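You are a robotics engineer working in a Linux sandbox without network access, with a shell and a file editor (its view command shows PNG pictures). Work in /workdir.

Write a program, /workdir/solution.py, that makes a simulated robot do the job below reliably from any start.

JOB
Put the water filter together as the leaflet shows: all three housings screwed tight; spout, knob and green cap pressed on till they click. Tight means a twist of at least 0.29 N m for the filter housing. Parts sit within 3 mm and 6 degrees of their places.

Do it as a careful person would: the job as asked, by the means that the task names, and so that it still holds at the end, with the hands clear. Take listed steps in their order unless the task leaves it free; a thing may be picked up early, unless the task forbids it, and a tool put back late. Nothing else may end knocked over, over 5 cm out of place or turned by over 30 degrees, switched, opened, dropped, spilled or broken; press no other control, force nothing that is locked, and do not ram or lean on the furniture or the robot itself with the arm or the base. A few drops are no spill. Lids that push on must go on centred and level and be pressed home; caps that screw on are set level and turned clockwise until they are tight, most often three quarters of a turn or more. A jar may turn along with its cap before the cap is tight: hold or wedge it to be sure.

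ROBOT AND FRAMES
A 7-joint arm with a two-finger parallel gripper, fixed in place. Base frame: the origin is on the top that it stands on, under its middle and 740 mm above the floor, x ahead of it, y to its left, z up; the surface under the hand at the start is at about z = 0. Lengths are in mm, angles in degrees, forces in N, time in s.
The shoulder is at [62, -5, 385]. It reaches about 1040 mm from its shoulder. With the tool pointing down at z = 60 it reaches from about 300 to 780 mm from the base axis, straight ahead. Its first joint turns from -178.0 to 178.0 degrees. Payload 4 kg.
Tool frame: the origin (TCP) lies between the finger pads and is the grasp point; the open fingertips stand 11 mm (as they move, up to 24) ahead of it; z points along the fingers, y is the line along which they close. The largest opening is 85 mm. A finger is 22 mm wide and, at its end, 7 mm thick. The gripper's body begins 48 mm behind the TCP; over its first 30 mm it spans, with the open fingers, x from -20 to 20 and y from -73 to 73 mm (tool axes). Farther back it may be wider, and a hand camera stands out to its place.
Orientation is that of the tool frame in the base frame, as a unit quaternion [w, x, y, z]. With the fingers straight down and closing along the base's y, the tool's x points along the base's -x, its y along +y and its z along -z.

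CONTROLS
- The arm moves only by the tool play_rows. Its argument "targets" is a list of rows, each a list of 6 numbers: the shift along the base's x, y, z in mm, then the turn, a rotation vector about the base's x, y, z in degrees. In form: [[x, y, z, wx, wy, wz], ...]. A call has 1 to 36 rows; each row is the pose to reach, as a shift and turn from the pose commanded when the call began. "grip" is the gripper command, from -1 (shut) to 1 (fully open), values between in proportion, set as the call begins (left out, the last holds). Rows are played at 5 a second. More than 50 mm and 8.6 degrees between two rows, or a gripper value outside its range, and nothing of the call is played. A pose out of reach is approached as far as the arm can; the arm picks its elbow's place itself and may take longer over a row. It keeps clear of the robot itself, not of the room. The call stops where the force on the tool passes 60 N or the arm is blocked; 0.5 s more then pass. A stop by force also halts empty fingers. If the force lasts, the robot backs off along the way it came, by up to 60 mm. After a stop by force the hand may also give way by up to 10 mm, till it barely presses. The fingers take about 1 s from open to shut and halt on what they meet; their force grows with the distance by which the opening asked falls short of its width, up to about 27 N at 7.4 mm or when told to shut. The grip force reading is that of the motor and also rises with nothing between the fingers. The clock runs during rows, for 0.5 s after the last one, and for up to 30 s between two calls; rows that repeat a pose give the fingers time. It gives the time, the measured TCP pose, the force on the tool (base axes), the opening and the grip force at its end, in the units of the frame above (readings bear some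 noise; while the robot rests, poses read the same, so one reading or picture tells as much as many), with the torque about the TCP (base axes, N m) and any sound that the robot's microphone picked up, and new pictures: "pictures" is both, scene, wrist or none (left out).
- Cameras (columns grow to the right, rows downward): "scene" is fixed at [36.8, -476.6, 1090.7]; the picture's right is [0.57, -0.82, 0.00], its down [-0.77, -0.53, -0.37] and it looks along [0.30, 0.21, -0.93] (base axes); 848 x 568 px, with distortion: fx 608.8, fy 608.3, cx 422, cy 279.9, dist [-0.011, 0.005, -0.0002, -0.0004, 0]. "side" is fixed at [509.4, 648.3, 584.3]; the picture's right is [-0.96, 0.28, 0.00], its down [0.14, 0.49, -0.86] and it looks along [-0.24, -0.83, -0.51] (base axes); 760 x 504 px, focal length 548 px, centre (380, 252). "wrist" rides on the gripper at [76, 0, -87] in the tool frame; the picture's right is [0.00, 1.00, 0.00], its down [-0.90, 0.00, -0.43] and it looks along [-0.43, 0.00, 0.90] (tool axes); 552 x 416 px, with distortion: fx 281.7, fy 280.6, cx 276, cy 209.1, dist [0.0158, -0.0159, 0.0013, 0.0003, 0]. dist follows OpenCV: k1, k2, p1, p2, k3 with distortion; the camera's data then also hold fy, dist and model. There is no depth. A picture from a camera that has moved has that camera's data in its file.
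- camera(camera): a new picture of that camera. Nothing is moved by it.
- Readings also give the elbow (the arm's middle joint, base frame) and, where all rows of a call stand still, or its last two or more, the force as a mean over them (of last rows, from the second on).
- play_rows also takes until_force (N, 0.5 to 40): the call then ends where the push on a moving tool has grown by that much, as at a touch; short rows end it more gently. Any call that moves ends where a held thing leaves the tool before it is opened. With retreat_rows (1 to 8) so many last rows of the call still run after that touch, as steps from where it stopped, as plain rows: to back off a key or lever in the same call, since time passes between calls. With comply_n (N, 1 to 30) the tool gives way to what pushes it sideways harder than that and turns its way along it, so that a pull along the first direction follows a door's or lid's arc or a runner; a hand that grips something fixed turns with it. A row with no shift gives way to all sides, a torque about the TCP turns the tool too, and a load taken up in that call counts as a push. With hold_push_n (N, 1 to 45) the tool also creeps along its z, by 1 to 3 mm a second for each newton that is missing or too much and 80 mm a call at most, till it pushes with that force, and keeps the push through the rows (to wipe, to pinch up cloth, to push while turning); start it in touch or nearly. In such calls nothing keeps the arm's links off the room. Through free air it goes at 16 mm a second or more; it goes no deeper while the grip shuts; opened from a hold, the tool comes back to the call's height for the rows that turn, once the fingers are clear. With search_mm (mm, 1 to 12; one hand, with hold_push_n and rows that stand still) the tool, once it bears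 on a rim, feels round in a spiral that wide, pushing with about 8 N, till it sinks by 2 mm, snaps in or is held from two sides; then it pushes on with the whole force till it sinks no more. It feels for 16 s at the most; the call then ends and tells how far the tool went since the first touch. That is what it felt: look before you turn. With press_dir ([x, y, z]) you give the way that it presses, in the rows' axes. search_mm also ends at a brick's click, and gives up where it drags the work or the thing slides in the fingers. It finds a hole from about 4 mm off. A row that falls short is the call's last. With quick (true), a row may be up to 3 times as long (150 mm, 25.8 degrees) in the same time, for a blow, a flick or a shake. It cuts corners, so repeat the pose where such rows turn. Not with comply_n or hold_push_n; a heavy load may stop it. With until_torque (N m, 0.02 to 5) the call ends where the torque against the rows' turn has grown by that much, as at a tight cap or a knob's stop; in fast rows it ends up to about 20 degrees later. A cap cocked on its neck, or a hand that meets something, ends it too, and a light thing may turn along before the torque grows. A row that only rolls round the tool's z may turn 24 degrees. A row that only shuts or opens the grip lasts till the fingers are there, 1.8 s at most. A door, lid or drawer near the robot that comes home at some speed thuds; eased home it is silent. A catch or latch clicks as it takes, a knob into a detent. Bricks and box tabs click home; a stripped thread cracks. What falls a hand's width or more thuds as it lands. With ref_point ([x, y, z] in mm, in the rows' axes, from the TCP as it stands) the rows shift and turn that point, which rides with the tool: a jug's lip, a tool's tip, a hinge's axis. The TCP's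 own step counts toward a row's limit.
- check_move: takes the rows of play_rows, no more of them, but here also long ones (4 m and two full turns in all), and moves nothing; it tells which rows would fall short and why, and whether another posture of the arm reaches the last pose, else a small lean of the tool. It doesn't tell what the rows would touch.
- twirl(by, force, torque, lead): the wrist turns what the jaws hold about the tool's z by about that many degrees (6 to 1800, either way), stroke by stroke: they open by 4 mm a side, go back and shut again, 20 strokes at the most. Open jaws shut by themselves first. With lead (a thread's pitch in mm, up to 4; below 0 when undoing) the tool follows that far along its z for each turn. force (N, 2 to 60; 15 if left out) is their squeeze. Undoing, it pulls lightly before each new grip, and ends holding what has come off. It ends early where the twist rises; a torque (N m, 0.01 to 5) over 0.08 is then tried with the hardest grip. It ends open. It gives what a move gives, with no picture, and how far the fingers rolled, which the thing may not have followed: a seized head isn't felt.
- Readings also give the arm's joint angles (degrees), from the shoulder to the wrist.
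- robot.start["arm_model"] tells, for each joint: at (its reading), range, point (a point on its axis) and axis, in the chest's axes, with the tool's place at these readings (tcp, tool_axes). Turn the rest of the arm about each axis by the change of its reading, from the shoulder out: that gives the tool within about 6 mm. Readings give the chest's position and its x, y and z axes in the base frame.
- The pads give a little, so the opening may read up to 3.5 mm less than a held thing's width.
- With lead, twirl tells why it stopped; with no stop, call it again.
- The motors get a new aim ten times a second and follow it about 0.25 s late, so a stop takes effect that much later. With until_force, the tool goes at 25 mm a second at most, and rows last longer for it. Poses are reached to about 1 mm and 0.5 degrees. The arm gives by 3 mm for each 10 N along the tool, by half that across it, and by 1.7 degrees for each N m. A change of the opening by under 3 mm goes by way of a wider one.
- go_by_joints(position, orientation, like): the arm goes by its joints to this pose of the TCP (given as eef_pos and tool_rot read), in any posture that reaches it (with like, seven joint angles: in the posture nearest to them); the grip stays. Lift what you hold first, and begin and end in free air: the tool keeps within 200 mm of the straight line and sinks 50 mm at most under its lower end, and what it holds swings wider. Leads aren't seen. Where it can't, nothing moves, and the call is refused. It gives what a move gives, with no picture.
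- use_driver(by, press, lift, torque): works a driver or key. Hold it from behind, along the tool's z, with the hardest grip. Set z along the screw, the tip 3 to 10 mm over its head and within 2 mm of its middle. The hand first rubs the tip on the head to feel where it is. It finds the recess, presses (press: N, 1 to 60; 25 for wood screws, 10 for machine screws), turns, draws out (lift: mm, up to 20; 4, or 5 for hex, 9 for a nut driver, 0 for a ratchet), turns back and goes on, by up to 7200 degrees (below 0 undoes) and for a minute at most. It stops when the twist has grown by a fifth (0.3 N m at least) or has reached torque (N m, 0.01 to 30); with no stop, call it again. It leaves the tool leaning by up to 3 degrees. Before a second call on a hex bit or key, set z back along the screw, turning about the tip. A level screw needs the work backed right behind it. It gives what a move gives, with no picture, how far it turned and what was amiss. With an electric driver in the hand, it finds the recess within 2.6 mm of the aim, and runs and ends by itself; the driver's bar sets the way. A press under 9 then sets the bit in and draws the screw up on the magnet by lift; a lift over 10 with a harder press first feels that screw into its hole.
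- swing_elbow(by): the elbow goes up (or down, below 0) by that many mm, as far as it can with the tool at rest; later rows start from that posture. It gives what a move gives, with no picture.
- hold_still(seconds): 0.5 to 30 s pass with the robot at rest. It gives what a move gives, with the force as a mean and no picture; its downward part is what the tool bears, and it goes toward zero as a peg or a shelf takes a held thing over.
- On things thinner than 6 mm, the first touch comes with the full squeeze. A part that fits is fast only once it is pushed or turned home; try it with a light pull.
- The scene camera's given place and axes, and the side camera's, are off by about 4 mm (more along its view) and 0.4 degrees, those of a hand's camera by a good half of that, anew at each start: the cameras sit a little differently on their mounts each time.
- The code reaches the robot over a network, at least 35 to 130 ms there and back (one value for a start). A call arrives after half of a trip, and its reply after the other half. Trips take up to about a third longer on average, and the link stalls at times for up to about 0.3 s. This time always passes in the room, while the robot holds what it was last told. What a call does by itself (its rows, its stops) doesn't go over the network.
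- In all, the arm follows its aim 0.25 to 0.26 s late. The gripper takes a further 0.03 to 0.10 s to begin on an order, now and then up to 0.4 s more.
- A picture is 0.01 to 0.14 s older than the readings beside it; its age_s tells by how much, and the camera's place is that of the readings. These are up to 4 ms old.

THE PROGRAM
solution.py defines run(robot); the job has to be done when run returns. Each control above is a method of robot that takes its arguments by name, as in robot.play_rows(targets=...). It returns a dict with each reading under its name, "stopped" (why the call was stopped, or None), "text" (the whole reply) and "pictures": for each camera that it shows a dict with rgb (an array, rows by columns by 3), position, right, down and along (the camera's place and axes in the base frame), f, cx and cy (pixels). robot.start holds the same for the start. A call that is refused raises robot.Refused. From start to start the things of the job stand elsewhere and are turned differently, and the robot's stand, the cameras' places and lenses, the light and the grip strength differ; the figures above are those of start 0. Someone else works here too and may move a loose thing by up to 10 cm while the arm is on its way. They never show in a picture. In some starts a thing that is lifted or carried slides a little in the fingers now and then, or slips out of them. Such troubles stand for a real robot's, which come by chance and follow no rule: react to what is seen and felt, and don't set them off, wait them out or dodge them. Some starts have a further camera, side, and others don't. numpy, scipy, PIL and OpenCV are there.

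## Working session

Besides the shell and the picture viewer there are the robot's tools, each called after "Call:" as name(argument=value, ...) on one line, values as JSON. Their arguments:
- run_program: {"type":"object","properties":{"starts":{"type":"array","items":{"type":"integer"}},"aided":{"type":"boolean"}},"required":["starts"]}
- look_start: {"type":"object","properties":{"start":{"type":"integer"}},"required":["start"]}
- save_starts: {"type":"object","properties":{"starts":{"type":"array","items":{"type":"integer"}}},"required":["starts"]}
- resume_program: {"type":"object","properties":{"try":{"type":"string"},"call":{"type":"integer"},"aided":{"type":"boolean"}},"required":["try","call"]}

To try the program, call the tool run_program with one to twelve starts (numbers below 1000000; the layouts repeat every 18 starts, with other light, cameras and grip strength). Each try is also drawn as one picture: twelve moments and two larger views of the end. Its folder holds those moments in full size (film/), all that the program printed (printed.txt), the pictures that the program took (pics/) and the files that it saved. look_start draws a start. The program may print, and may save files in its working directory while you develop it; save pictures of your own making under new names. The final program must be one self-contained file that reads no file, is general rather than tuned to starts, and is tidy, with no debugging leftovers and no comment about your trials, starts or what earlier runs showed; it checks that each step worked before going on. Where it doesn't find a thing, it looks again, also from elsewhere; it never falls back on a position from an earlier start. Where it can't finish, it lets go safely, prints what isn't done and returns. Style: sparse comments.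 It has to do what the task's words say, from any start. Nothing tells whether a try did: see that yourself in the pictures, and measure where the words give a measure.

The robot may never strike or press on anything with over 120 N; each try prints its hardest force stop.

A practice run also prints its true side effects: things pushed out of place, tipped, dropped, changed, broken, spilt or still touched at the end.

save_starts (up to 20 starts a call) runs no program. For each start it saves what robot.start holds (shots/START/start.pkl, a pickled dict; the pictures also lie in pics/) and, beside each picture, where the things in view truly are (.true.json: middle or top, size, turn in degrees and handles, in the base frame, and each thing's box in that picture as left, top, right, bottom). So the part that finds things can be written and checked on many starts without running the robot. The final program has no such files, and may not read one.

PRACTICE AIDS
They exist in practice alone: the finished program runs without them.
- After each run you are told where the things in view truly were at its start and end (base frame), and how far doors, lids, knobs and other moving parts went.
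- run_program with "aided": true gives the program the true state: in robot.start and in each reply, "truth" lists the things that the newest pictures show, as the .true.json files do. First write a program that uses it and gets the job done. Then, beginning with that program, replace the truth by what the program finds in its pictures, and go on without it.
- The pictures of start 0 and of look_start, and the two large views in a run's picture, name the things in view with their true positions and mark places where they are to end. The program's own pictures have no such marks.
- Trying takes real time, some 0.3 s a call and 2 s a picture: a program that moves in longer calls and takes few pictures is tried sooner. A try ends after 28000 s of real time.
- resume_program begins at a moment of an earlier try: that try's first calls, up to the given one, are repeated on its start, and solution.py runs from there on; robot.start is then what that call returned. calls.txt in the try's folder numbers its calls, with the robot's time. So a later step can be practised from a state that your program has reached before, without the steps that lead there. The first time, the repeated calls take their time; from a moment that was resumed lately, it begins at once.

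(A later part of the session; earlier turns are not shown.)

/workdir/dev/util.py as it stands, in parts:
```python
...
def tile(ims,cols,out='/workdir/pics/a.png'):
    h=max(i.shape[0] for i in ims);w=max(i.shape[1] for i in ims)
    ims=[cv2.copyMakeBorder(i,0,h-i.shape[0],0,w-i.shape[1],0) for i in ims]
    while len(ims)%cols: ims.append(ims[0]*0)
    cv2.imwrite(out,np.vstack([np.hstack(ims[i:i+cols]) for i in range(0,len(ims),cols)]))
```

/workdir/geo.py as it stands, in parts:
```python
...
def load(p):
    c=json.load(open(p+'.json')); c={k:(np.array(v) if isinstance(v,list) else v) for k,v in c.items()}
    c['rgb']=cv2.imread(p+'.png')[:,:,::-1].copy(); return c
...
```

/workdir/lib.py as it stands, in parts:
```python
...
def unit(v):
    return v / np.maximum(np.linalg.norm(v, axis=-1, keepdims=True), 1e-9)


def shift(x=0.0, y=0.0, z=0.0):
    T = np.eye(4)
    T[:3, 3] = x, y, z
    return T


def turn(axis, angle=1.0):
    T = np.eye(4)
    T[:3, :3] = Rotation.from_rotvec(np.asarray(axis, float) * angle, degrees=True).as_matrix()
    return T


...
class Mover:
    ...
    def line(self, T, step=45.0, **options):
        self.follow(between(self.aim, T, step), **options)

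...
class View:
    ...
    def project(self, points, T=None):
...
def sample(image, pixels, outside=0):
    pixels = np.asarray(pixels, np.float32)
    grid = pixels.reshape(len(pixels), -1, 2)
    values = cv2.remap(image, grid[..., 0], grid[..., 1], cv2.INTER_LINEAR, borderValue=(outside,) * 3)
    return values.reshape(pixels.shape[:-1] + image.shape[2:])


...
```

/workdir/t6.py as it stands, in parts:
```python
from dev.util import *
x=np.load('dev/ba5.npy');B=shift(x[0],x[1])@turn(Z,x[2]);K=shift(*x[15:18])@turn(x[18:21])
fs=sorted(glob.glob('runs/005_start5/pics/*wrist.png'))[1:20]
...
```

View /workdir/pics/a.png

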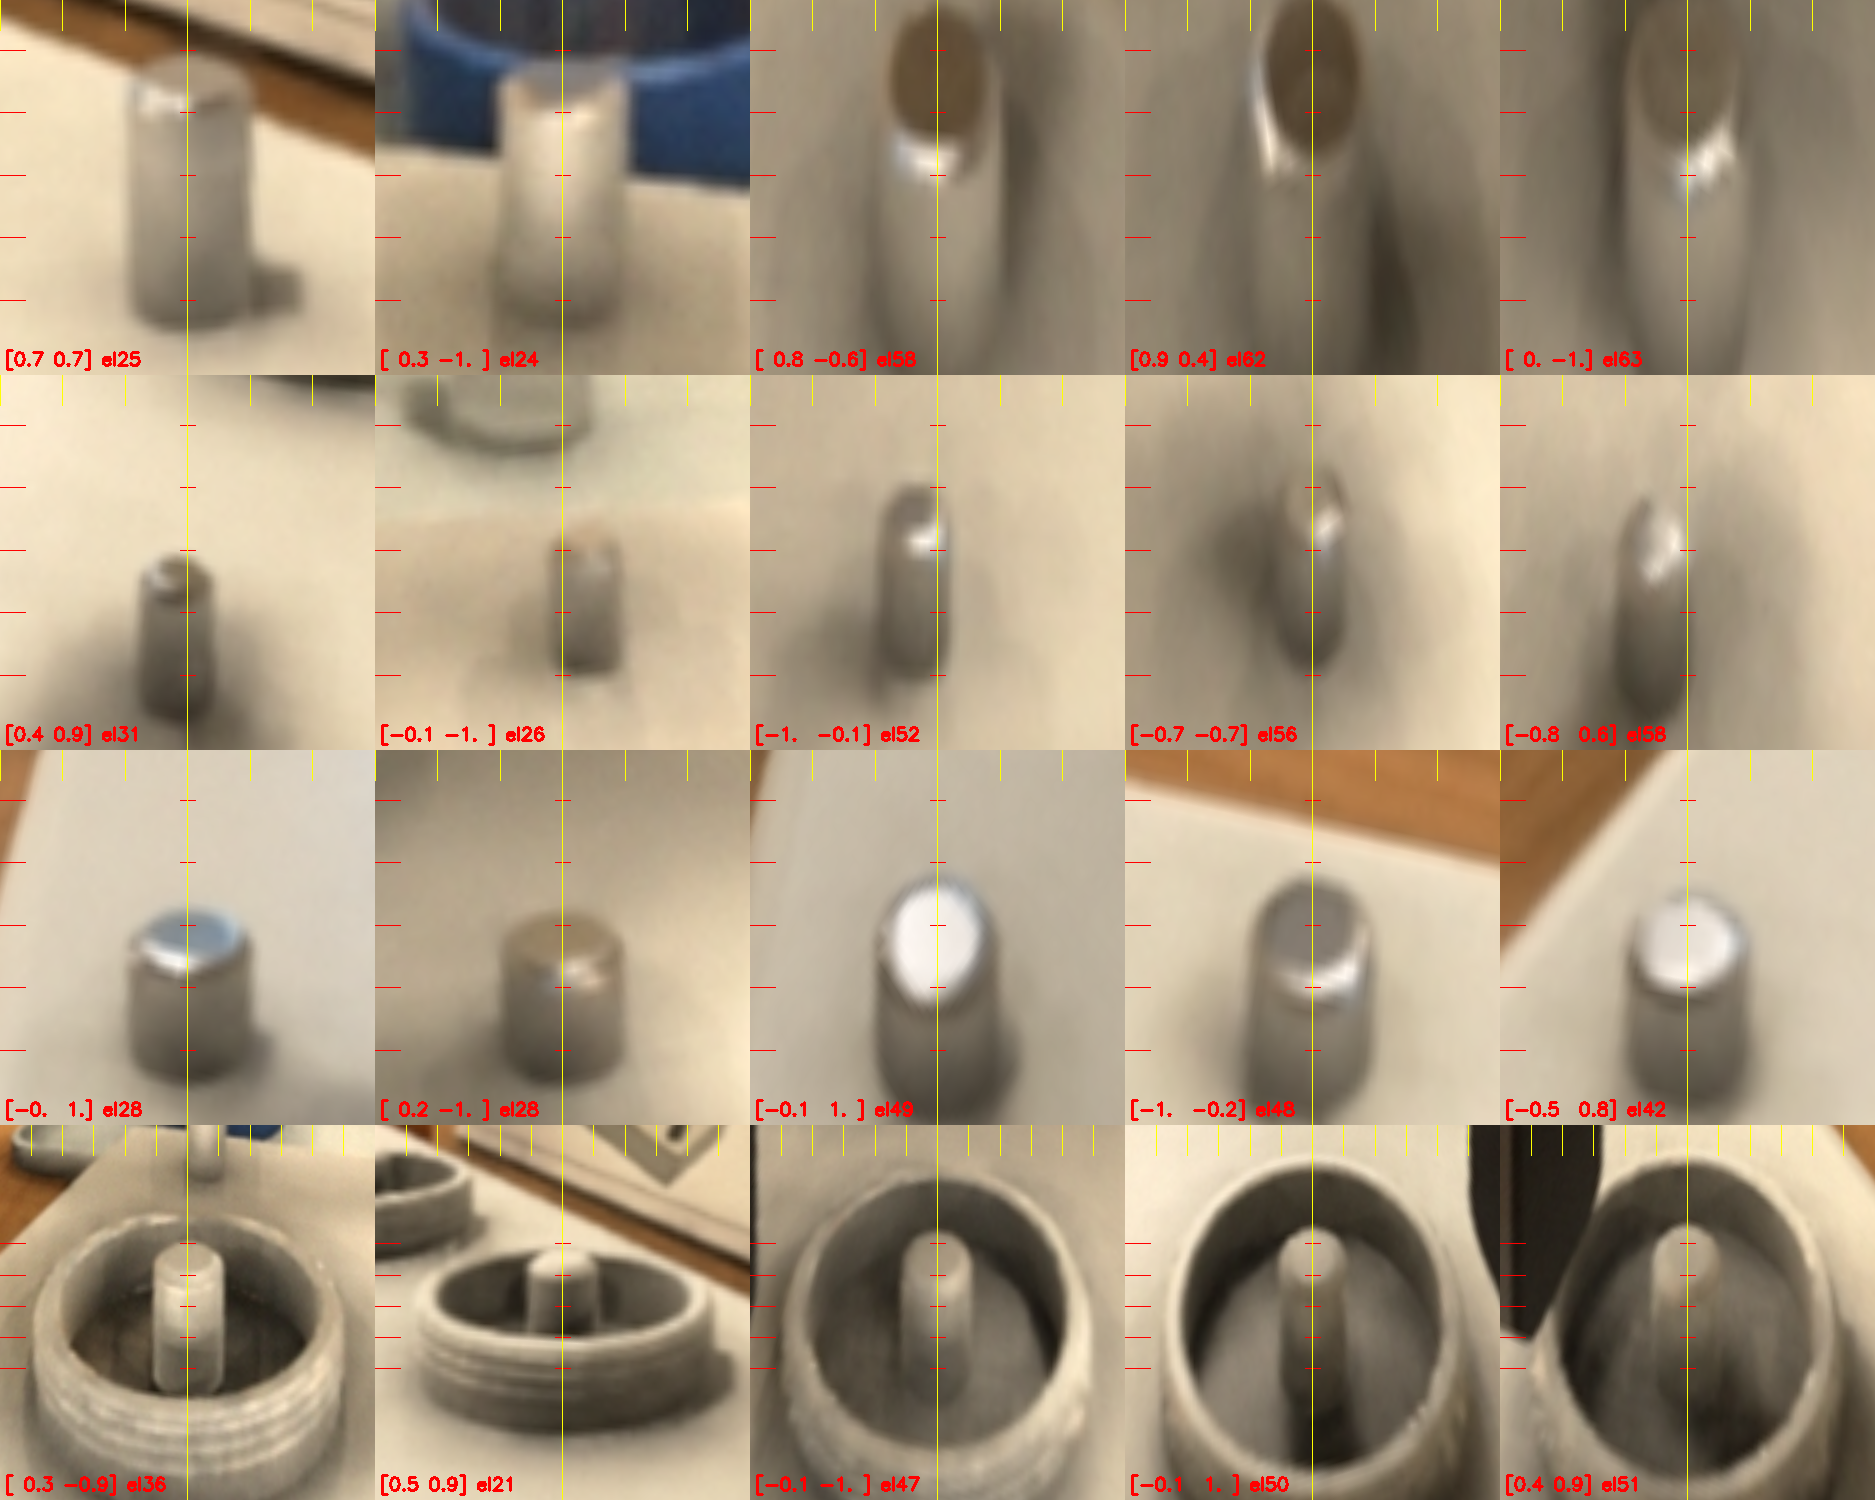

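```bash
cd /workdir; cat > t7.py <<'E'
from dev.util import *
x=np.load('dev/ba5.npy');K=shift(*x[15:18])@turn(x[18:21])
def W(n):
    v=V(f'runs/005_start5/pics/{n:03d}_wrist');v.T=v.given@K;return v
def prof(v,c,zc,half,s=None,step=5):
    d=np.array([*c,zc])-v.T[:3,3];s=unit(np.cross(d,Z)) if s is None else np.array(s);k=half*2/480
    A,H=np.meshgrid(np.arange(-240,240)*k,zc-np.arange(-240,240)*k)
    P=np.array([*c,0])+A[...,None]*s+H[...,None]*Z
    im=sample(v.rgb,v.project(P))[:,:,::-1];im=((im/im.max())**.7*255).astype(np.uint8)
    for z in range(0,200,step):
        y=int(240-(z-zc)/k);cv2.line(im,(0,y),(480 if z%(2*step)==0 else 20,y),(0,0,255),1);cv2.putText(im,str(z),(22,y),0,.4,(0,0,255),1)
    for a in range(-20*step,20*step,step): cv2.line(im,(int(240+a/k),0),(int(240+a/k),480 if a==0 else 30),(0,255,255),1)
    return im
ims=[prof(W(47),(256,-474),10,22),prof(W(55),(97,-307),7,22),prof(W(63),(151,453),8,22),prof(W(82),(359,400),12,22),
prof(W(76),(234,220),46,60,step=10),prof(W(95),(412,-336),64,80,step=10),prof(W(101),(407,-216),64,80,step=10),prof(W(69),(219,395),14,50),
prof(W(96),(305,-255),75,85,(0,-1,0),10),prof(W(101),(305,-255),75,85,(0,-1,0),10),prof(W(31),(305,-227),75,85,None,10),prof(W(99),(305,-255),75,85,(0,-1,0),10)]
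tile(ims,4)
E
python3 t7.py
```

```text
(no output)
```

View /workdir/pics/a.png

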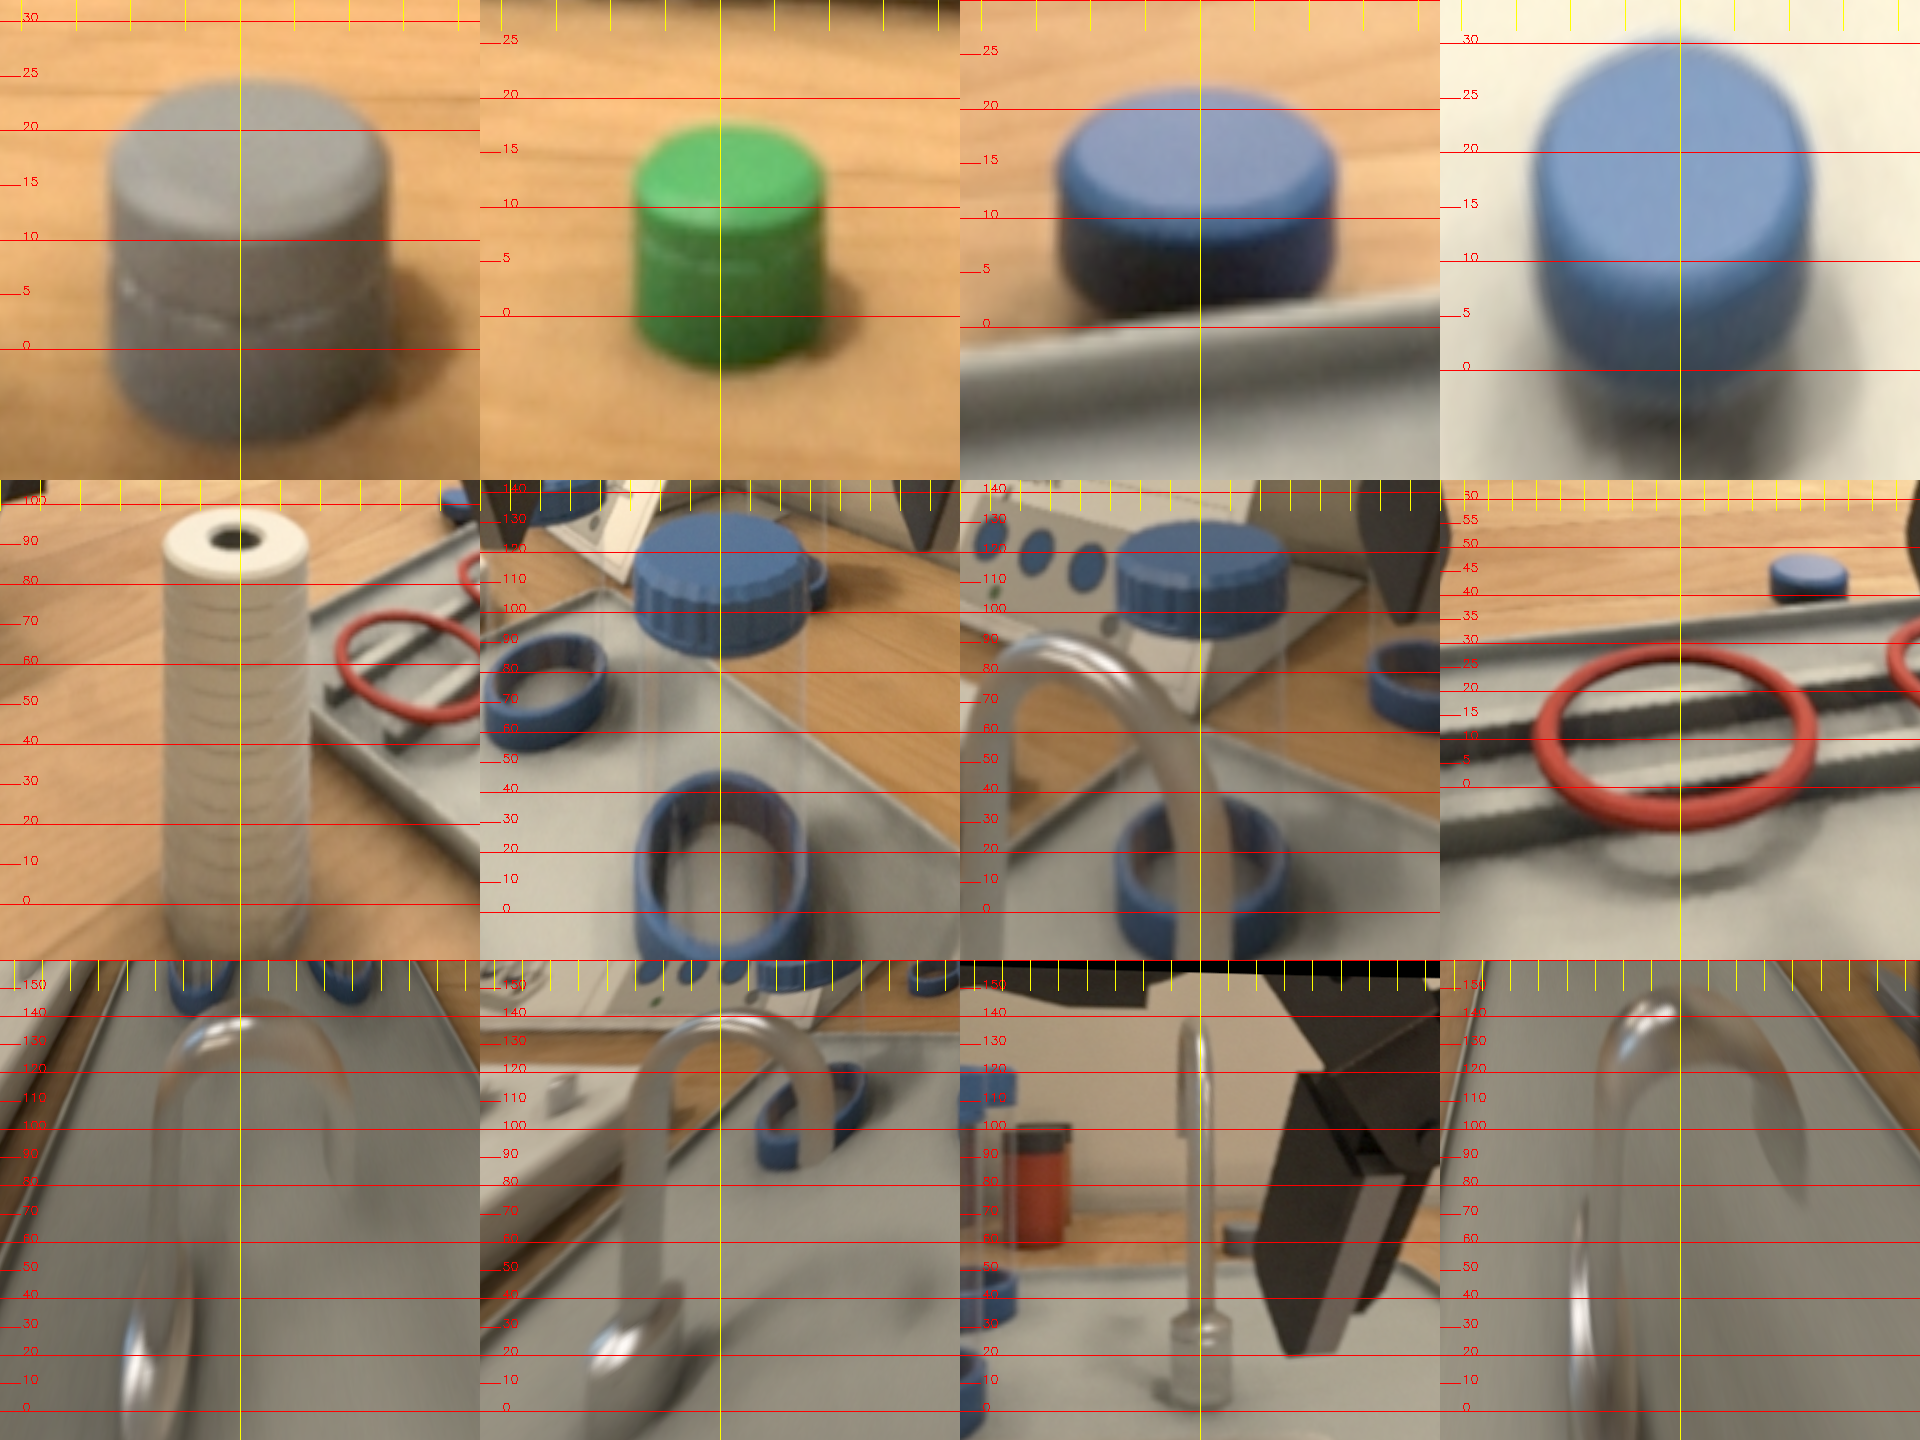

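```bash
cd /workdir; ls -la . src dev runs; cat build.sh; cat src/10_head.py src/20_arm.py
```

```text
.:
total 124
drwxr-xr-x  8 agent agent  4096 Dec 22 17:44 .
drwxr-xr-x 22 root  root   4096 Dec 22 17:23 ..
-rwxr-xr-x  1 agent agent   170 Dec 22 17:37 build.sh
drwxr-xr-x  2 agent agent  4096 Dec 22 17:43 dev
-rw-r--r--  1 agent agent  1397 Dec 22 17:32 explore_head.py
-rw-r--r--  1 agent agent  1001 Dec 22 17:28 geo.py
-rw-r--r--  1 agent agent 19552 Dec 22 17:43 lib.py
-rw-r--r--  1 agent agent   945 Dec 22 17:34 mont.py
drwxr-xr-x  2 agent agent  4096 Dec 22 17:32 pics
-rw-r--r--  1 agent agent  1196 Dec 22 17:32 rect.py
drwxr-xr-x  6 agent agent  4096 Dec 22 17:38 runs
drwxr-xr-x 20 agent agent  4096 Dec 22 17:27 shots
-rw-r--r--  1 agent agent 19552 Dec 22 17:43 solution.py
drwxr-xr-x  2 agent agent  4096 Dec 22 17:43 src
drwxr-xr-x  3 agent agent  4096 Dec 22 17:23 start0
-rw-r--r--  1 agent agent  1553 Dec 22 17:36 t1.py
-rw-r--r--  1 agent agent   601 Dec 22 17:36 t2.py
-rw-r--r--  1 agent agent  1285 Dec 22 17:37 t3.py
-rw-r--r--  1 agent agent   944 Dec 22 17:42 t4.py
-rw-r--r--  1 agent agent  3820 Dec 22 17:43 t5.py
-rw-r--r--  1 agent agent  1425 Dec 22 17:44 t6.py
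-rw-r--r--  1 agent agent  1243 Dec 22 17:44 t7.py
-rw-r--r--  1 agent agent  1193 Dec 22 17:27 truth.py

dev:
total 24
drwxr-xr-x 2 agent agent 4096 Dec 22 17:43 .
drwxr-xr-x 8 agent agent 4096 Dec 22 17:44 ..
-rw-r--r-- 1 agent agent  304 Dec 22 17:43 ba5.npy
-rw-r--r-- 1 agent agent 2614 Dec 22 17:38 base.py
-rw-r--r-- 1 agent agent  867 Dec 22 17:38 e1.py
-rw-r--r-- 1 agent agent  849 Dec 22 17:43 util.py

runs:
total 24
drwxr-xr-x 6 agent agent 4096 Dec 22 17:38 .
drwxr-xr-x 8 agent agent 4096 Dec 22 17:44 ..
drwxr-xr-x 3 agent agent 4096 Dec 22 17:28 002_start7
drwxr-xr-x 4 agent agent 4096 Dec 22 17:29 003_start0
drwxr-xr-x 4 agent agent 4096 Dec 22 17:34 004_start1
drwxr-xr-x 4 agent agent 4096 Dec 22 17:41 005_start5

src:
total 40
drwxr-xr-x 2 agent agent 4096 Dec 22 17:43 .
drwxr-xr-x 8 agent agent 4096 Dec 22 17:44 ..
-rw-r--r-- 1 agent agent 1894 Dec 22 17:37 10_head.py
-rw-r--r-- 1 agent agent 7326 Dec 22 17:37 20_arm.py
-rw-r--r-- 1 agent agent 4986 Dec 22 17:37 30_motion.py
-rw-r--r-- 1 agent agent 1013 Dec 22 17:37 40_room.py
-rw-r--r-- 1 agent agent 4333 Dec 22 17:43 50_view.py
#!/bin/bash
# usage: build.sh [extra files]; joins src/*.py and the extras into solution.py
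cd /workdir; cat src/[0-9]*.py "$@" > solution.py; cat src/[0-9]*.py > lib.py
"""Puts the water filter together as its leaflet shows. Lengths in mm, angles in degrees."""
import cv2
import numpy as np
from scipy.optimize import least_squares
from scipy.spatial.transform import Rotation

X, Y, Z = np.eye(3)


class Trouble(Exception):
    """A step that did not work."""


# ---------------------------------------------------------------- poses

def unit(v):
    return v / np.maximum(np.linalg.norm(v, axis=-1, keepdims=True), 1e-9)


def shift(x=0.0, y=0.0, z=0.0):
    T = np.eye(4)
    T[:3, 3] = x, y, z
    return T


def turn(axis, angle=1.0):
    T = np.eye(4)
    T[:3, :3] = Rotation.from_rotvec(np.asarray(axis, float) * angle, degrees=True).as_matrix()
    return T


def apply(T, points):
    return np.asarray(points, float) @ T[:3, :3].T + T[:3, 3]


def inv(T):
    return np.linalg.inv(T)


def rotvec(R):
    return Rotation.from_matrix(R).as_rotvec(degrees=True)


def wrap(angle):
    return (angle + 180) % 360 - 180


def heading(v):
    return np.degrees(np.arctan2(v[..., 1], v[..., 0]))


def angle_between(a, b):
    return np.degrees(np.arccos(np.clip(unit(a) @ unit(b), -1, 1)))


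def standing(point, axis=Z, yaw=0.0):
    """The frame at point whose z is axis, leant there by the shortest way."""
    return shift(*point) @ turn(unit(np.cross(Z, axis) + 1e-9 * X), angle_between(Z, axis)) @ turn(Z, yaw)


def pointing(yaw, tilt=0.0):
    """Tool pointing down, its camera behind it as seen along yaw, the fingers tilted forward."""
    return turn(Z, yaw) @ turn(Y, 180 - tilt)


def between(A, B, step=45.0, step_angle=8.0):
    """Poses on the straight way from A to B, without A."""
    d, w = B[:3, 3] - A[:3, 3], rotvec(B[:3, :3] @ A[:3, :3].T)
    n = int(max(np.linalg.norm(d) / step, np.linalg.norm(w) / step_angle)) + 1
    return [shift(*(A[:3, 3] + d * s)) @ turn(w, s) @ shift(*-A[:3, 3]) @ A for s in np.arange(1, n + 1) / n]


# ---------------------------------------------------------------- the arm and what is in its way

class Solid:
    """A box, or an upright cylinder if only a radius and a height are given."""

    def __init__(self, T, low, high):
        low, high = np.array(low, float), np.array(high, float)
        self.round = len(low) == 2
        middle = (0, 0, (low[1] + high[1]) / 2) if self.round else (low + high) / 2
        self.half = np.array([high[0], (high[1] - low[1]) / 2]) if self.round else (high - low) / 2
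        self.T = T @ shift(*middle)

    def distance(self, points):
        p = (points - self.T[:3, 3]) @ self.T[:3, :3]
        if self.round:
            p = np.stack([np.hypot(p[..., 0], p[..., 1]), p[..., 2]], -1)
        d = np.abs(p) - self.half
        return np.linalg.norm(np.maximum(d, 0), axis=-1) + np.minimum(d.max(-1), 0)

    def corners(self):
        if self.round:
            r, h = self.half
            return apply(self.T, np.vstack([circle(r, -h, 16), circle(r, h, 16)]))
        return apply(self.T, self.half * [[a, b, c] for a in (-1, 1) for b in (-1, 1) for c in (-1, 1)])


def circle(radius, z=0.0, n=48):
    a = np.arange(n) * 2 * np.pi / n
    return np.stack([radius * np.cos(a), radius * np.sin(a), np.full(n, float(z))], 1)


def post(T, radius, low, high):
    return Solid(T, (0, low), (radius, high))


ROBOT_BODY = [Solid(np.eye(4), (-97, -134, 0), (123, 222, 100)), post(shift(60), 52, 100, 440),
              post(shift(-62, 174), 45, 100, 1100)]


def fingertip(gap):
    """How far the fingertips stand ahead of the TCP at this opening."""
    return np.sqrt(57.2 ** 2 - (gap / 2 - 4.9) ** 2) - 32.6


def hand_spheres(gap):
    """The hand as rows of x, y, z, radius and the room to spare that is wanted there."""
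    tip, inner = fingertip(gap), gap / 2
    rows = [(0, y, -70, 22, 4) for y in (-22, 0, 22)]
    rows += [(0, 0, z, 42, 8) for z in (-115, -150, -190, -230, -270)]
    rows += [(55, y, -149, 22, 8) for y in (-30, 0, 30)]
    rows += [(82, 0, -98, 22, 6), (55, 0, -110, 10, 6), (-42, 0, -92, 20, 6), (-42, 0, -108, 20, 6)]
    for side in (-1, 1):
        rows += [(x, side * (inner + r), tip - back, r, 0) for x in (-7.5, 0, 7.5)
                 for back, r in ((3.5, 3.5), (12, 4), (21, 4.5), (31, 5))]
        for x in (-8, 8):
            rows += [(x, side * (inner + 17), tip - 48, 13, 3), (x, side * (inner / 2 + 39), -58, 13, 4),
                     (x, side * 60, -78, 13, 4)]
    return np.array(rows, float)


def room_to_spare(spheres, poses, solids):
    """The least distance, for each pose, of spheres that ride with it from the solids."""
    poses = np.reshape(poses, (-1, 4, 4))
    points = np.einsum('nij,kj->nki', poses[:, :3, :3], spheres[:, :3]) + poses[:, None, :3, 3]
    return least_distance(points, spheres[:, 3] + spheres[:, 4], solids)


def least_distance(points, radii, solids):
    least = np.full(len(points), 60.0)
    middle = points.mean(1)
    reach = (np.linalg.norm(points - middle[:, None], axis=-1) + radii).max(1)
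    for solid in solids:
        near = solid.distance(middle) - reach < least
        if near.any():
            least[near] = np.minimum(least[near], (solid.distance(points[near]) - radii).min(1))
    return least


class Arm:
    """Kinematics, for many postures at once."""
    SPARE = np.array([10, 10, 10, 1.5, 10, 8, 22])

    def __init__(self, start):
        model = start['arm_model']
        chest = shift(*start['chest position'])
        chest[:3, :3] = np.transpose(start['chest axes'])
        self.at = np.array(model['at'])
        self.low, self.high = np.transpose(model['range']) + [self.SPARE, -self.SPARE]
        self.points = apply(chest, model['point'])
        self.axes = unit(np.array(model['axis']) @ chest[:3, :3].T)
        tool = shift(*model['tcp'])
        tool[:3, :3] = Rotation.from_matrix(np.transpose(model['tool_axes'])).as_matrix()
        self.tool = chest @ tool
        self.foot = np.append(self.points[0, :2], self.points[1, 2])
        self.upper, self.fore = np.linalg.norm(self.points[[3, 5]] - self.points[[1, 3]], axis=1)
        self.hand = np.linalg.norm(self.tool[:3, 3] - self.points[5])

    def forward(self, q):
        """Tool poses, and the joints' points and axes."""
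        q = np.radians(np.atleast_2d(q) - self.at)
        R, t = np.tile(np.eye(3), (len(q), 1, 1)), np.zeros((len(q), 3))
        points, axes = [], []
        for k, (point, axis) in enumerate(zip(self.points, self.axes)):
            points.append(R @ point + t)
            axes.append(R @ axis)
            K = np.cross(np.eye(3), axis)
            R = R @ (np.eye(3) + np.sin(q[:, k, None, None]) * K + (1 - np.cos(q[:, k, None, None])) * (K @ K))
            t = points[-1] - R @ point
        T = np.tile(np.eye(4), (len(q), 1, 1))
        T[:, :3, :3], T[:, :3, 3] = R @ self.tool[:3, :3], R @ self.tool[:3, 3] + t
        return T, np.stack(points, 1), np.stack(axes, 1)

    def elbow_up(self, T):
        """Postures near those that reach the poses with the elbow straight up."""
        wrist = T[:, :3, 3] - self.hand * T[:, :3, 2] - self.foot
        a, b = self.upper, self.fore
        d = np.clip(np.linalg.norm(wrist, axis=1), a - b + 1, a + b - 1)
        q = np.zeros((len(T), 7))
        q[:, 0] = np.arctan2(wrist[:, 1], wrist[:, 0])
        q[:, 1] = np.arctan2(np.hypot(wrist[:, 0], wrist[:, 1]), wrist[:, 2]) \
            - np.arccos((a * a + d * d - b * b) / (2 * a * d))
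        q[:, 3] = np.pi - np.arccos((a * a + b * b - d * d) / (2 * a * b))
        forearm = Rotation.from_euler('ZY', np.c_[q[:, 0], q[:, 1] + q[:, 3]]).as_matrix()
        local = forearm.transpose(0, 2, 1) @ T[:, :3, :3]
        q[:, 5] = np.arctan2(local[:, 0, 2], local[:, 2, 2])
        roll = Rotation.from_euler('y', -q[:, 5]).as_matrix() @ local
        q[:, 6] = np.arctan2(roll[:, 1, 0], -roll[:, 0, 0])
        return np.degrees(q)

    def solve(self, T, seed=None):
        """Joint angles for the poses, and how many degrees they keep from their ends (below 0: no good)."""
        T = np.reshape(T, (-1, 4, 4))
        q = self.elbow_up(T) if seed is None else np.array(np.broadcast_to(seed, (len(T), 7)), float)
        for _ in range(9):
            now, points, axes = self.forward(q)
            error = np.c_[(T[:, :3, 3] - now[:, :3, 3]) / 300,
                          np.cross(now[:, :3, :3], T[:, :3, :3], axis=1).sum(2) / 2]
            J = np.concatenate([np.cross(axes, now[:, None, :3, 3] - points) / 300, axes], 2)
            step = J @ np.linalg.solve(J.transpose(0, 2, 1) @ J + 2e-3 * np.eye(6), error[..., None])
            q += np.degrees(np.clip(step[..., 0], -0.4, 0.4))
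        if seed is None:
            q = wrap(q)
        spare = np.minimum(q - self.low, self.high - q).min(1)
        return q, np.where((np.linalg.norm(error, axis=1) < 0.006) & (q[:, 3] > 14), spare, -99)

    def room(self, q, solids):
        """Room to spare for the links."""
        _, points, _ = self.forward(q)
        shoulder, elbow, wrist = points[:, 1], points[:, 3], points[:, 5]
        chain = [shoulder + (elbow - shoulder) * s for s in (0.5, 0.75, 1)]
        chain += [elbow + (wrist - elbow) * s for s in (0.25, 0.5, 0.75, 1)]
        return least_distance(np.stack(chain, 1), np.array([70, 75, 85, 70, 60, 60, 68]), solids)
```

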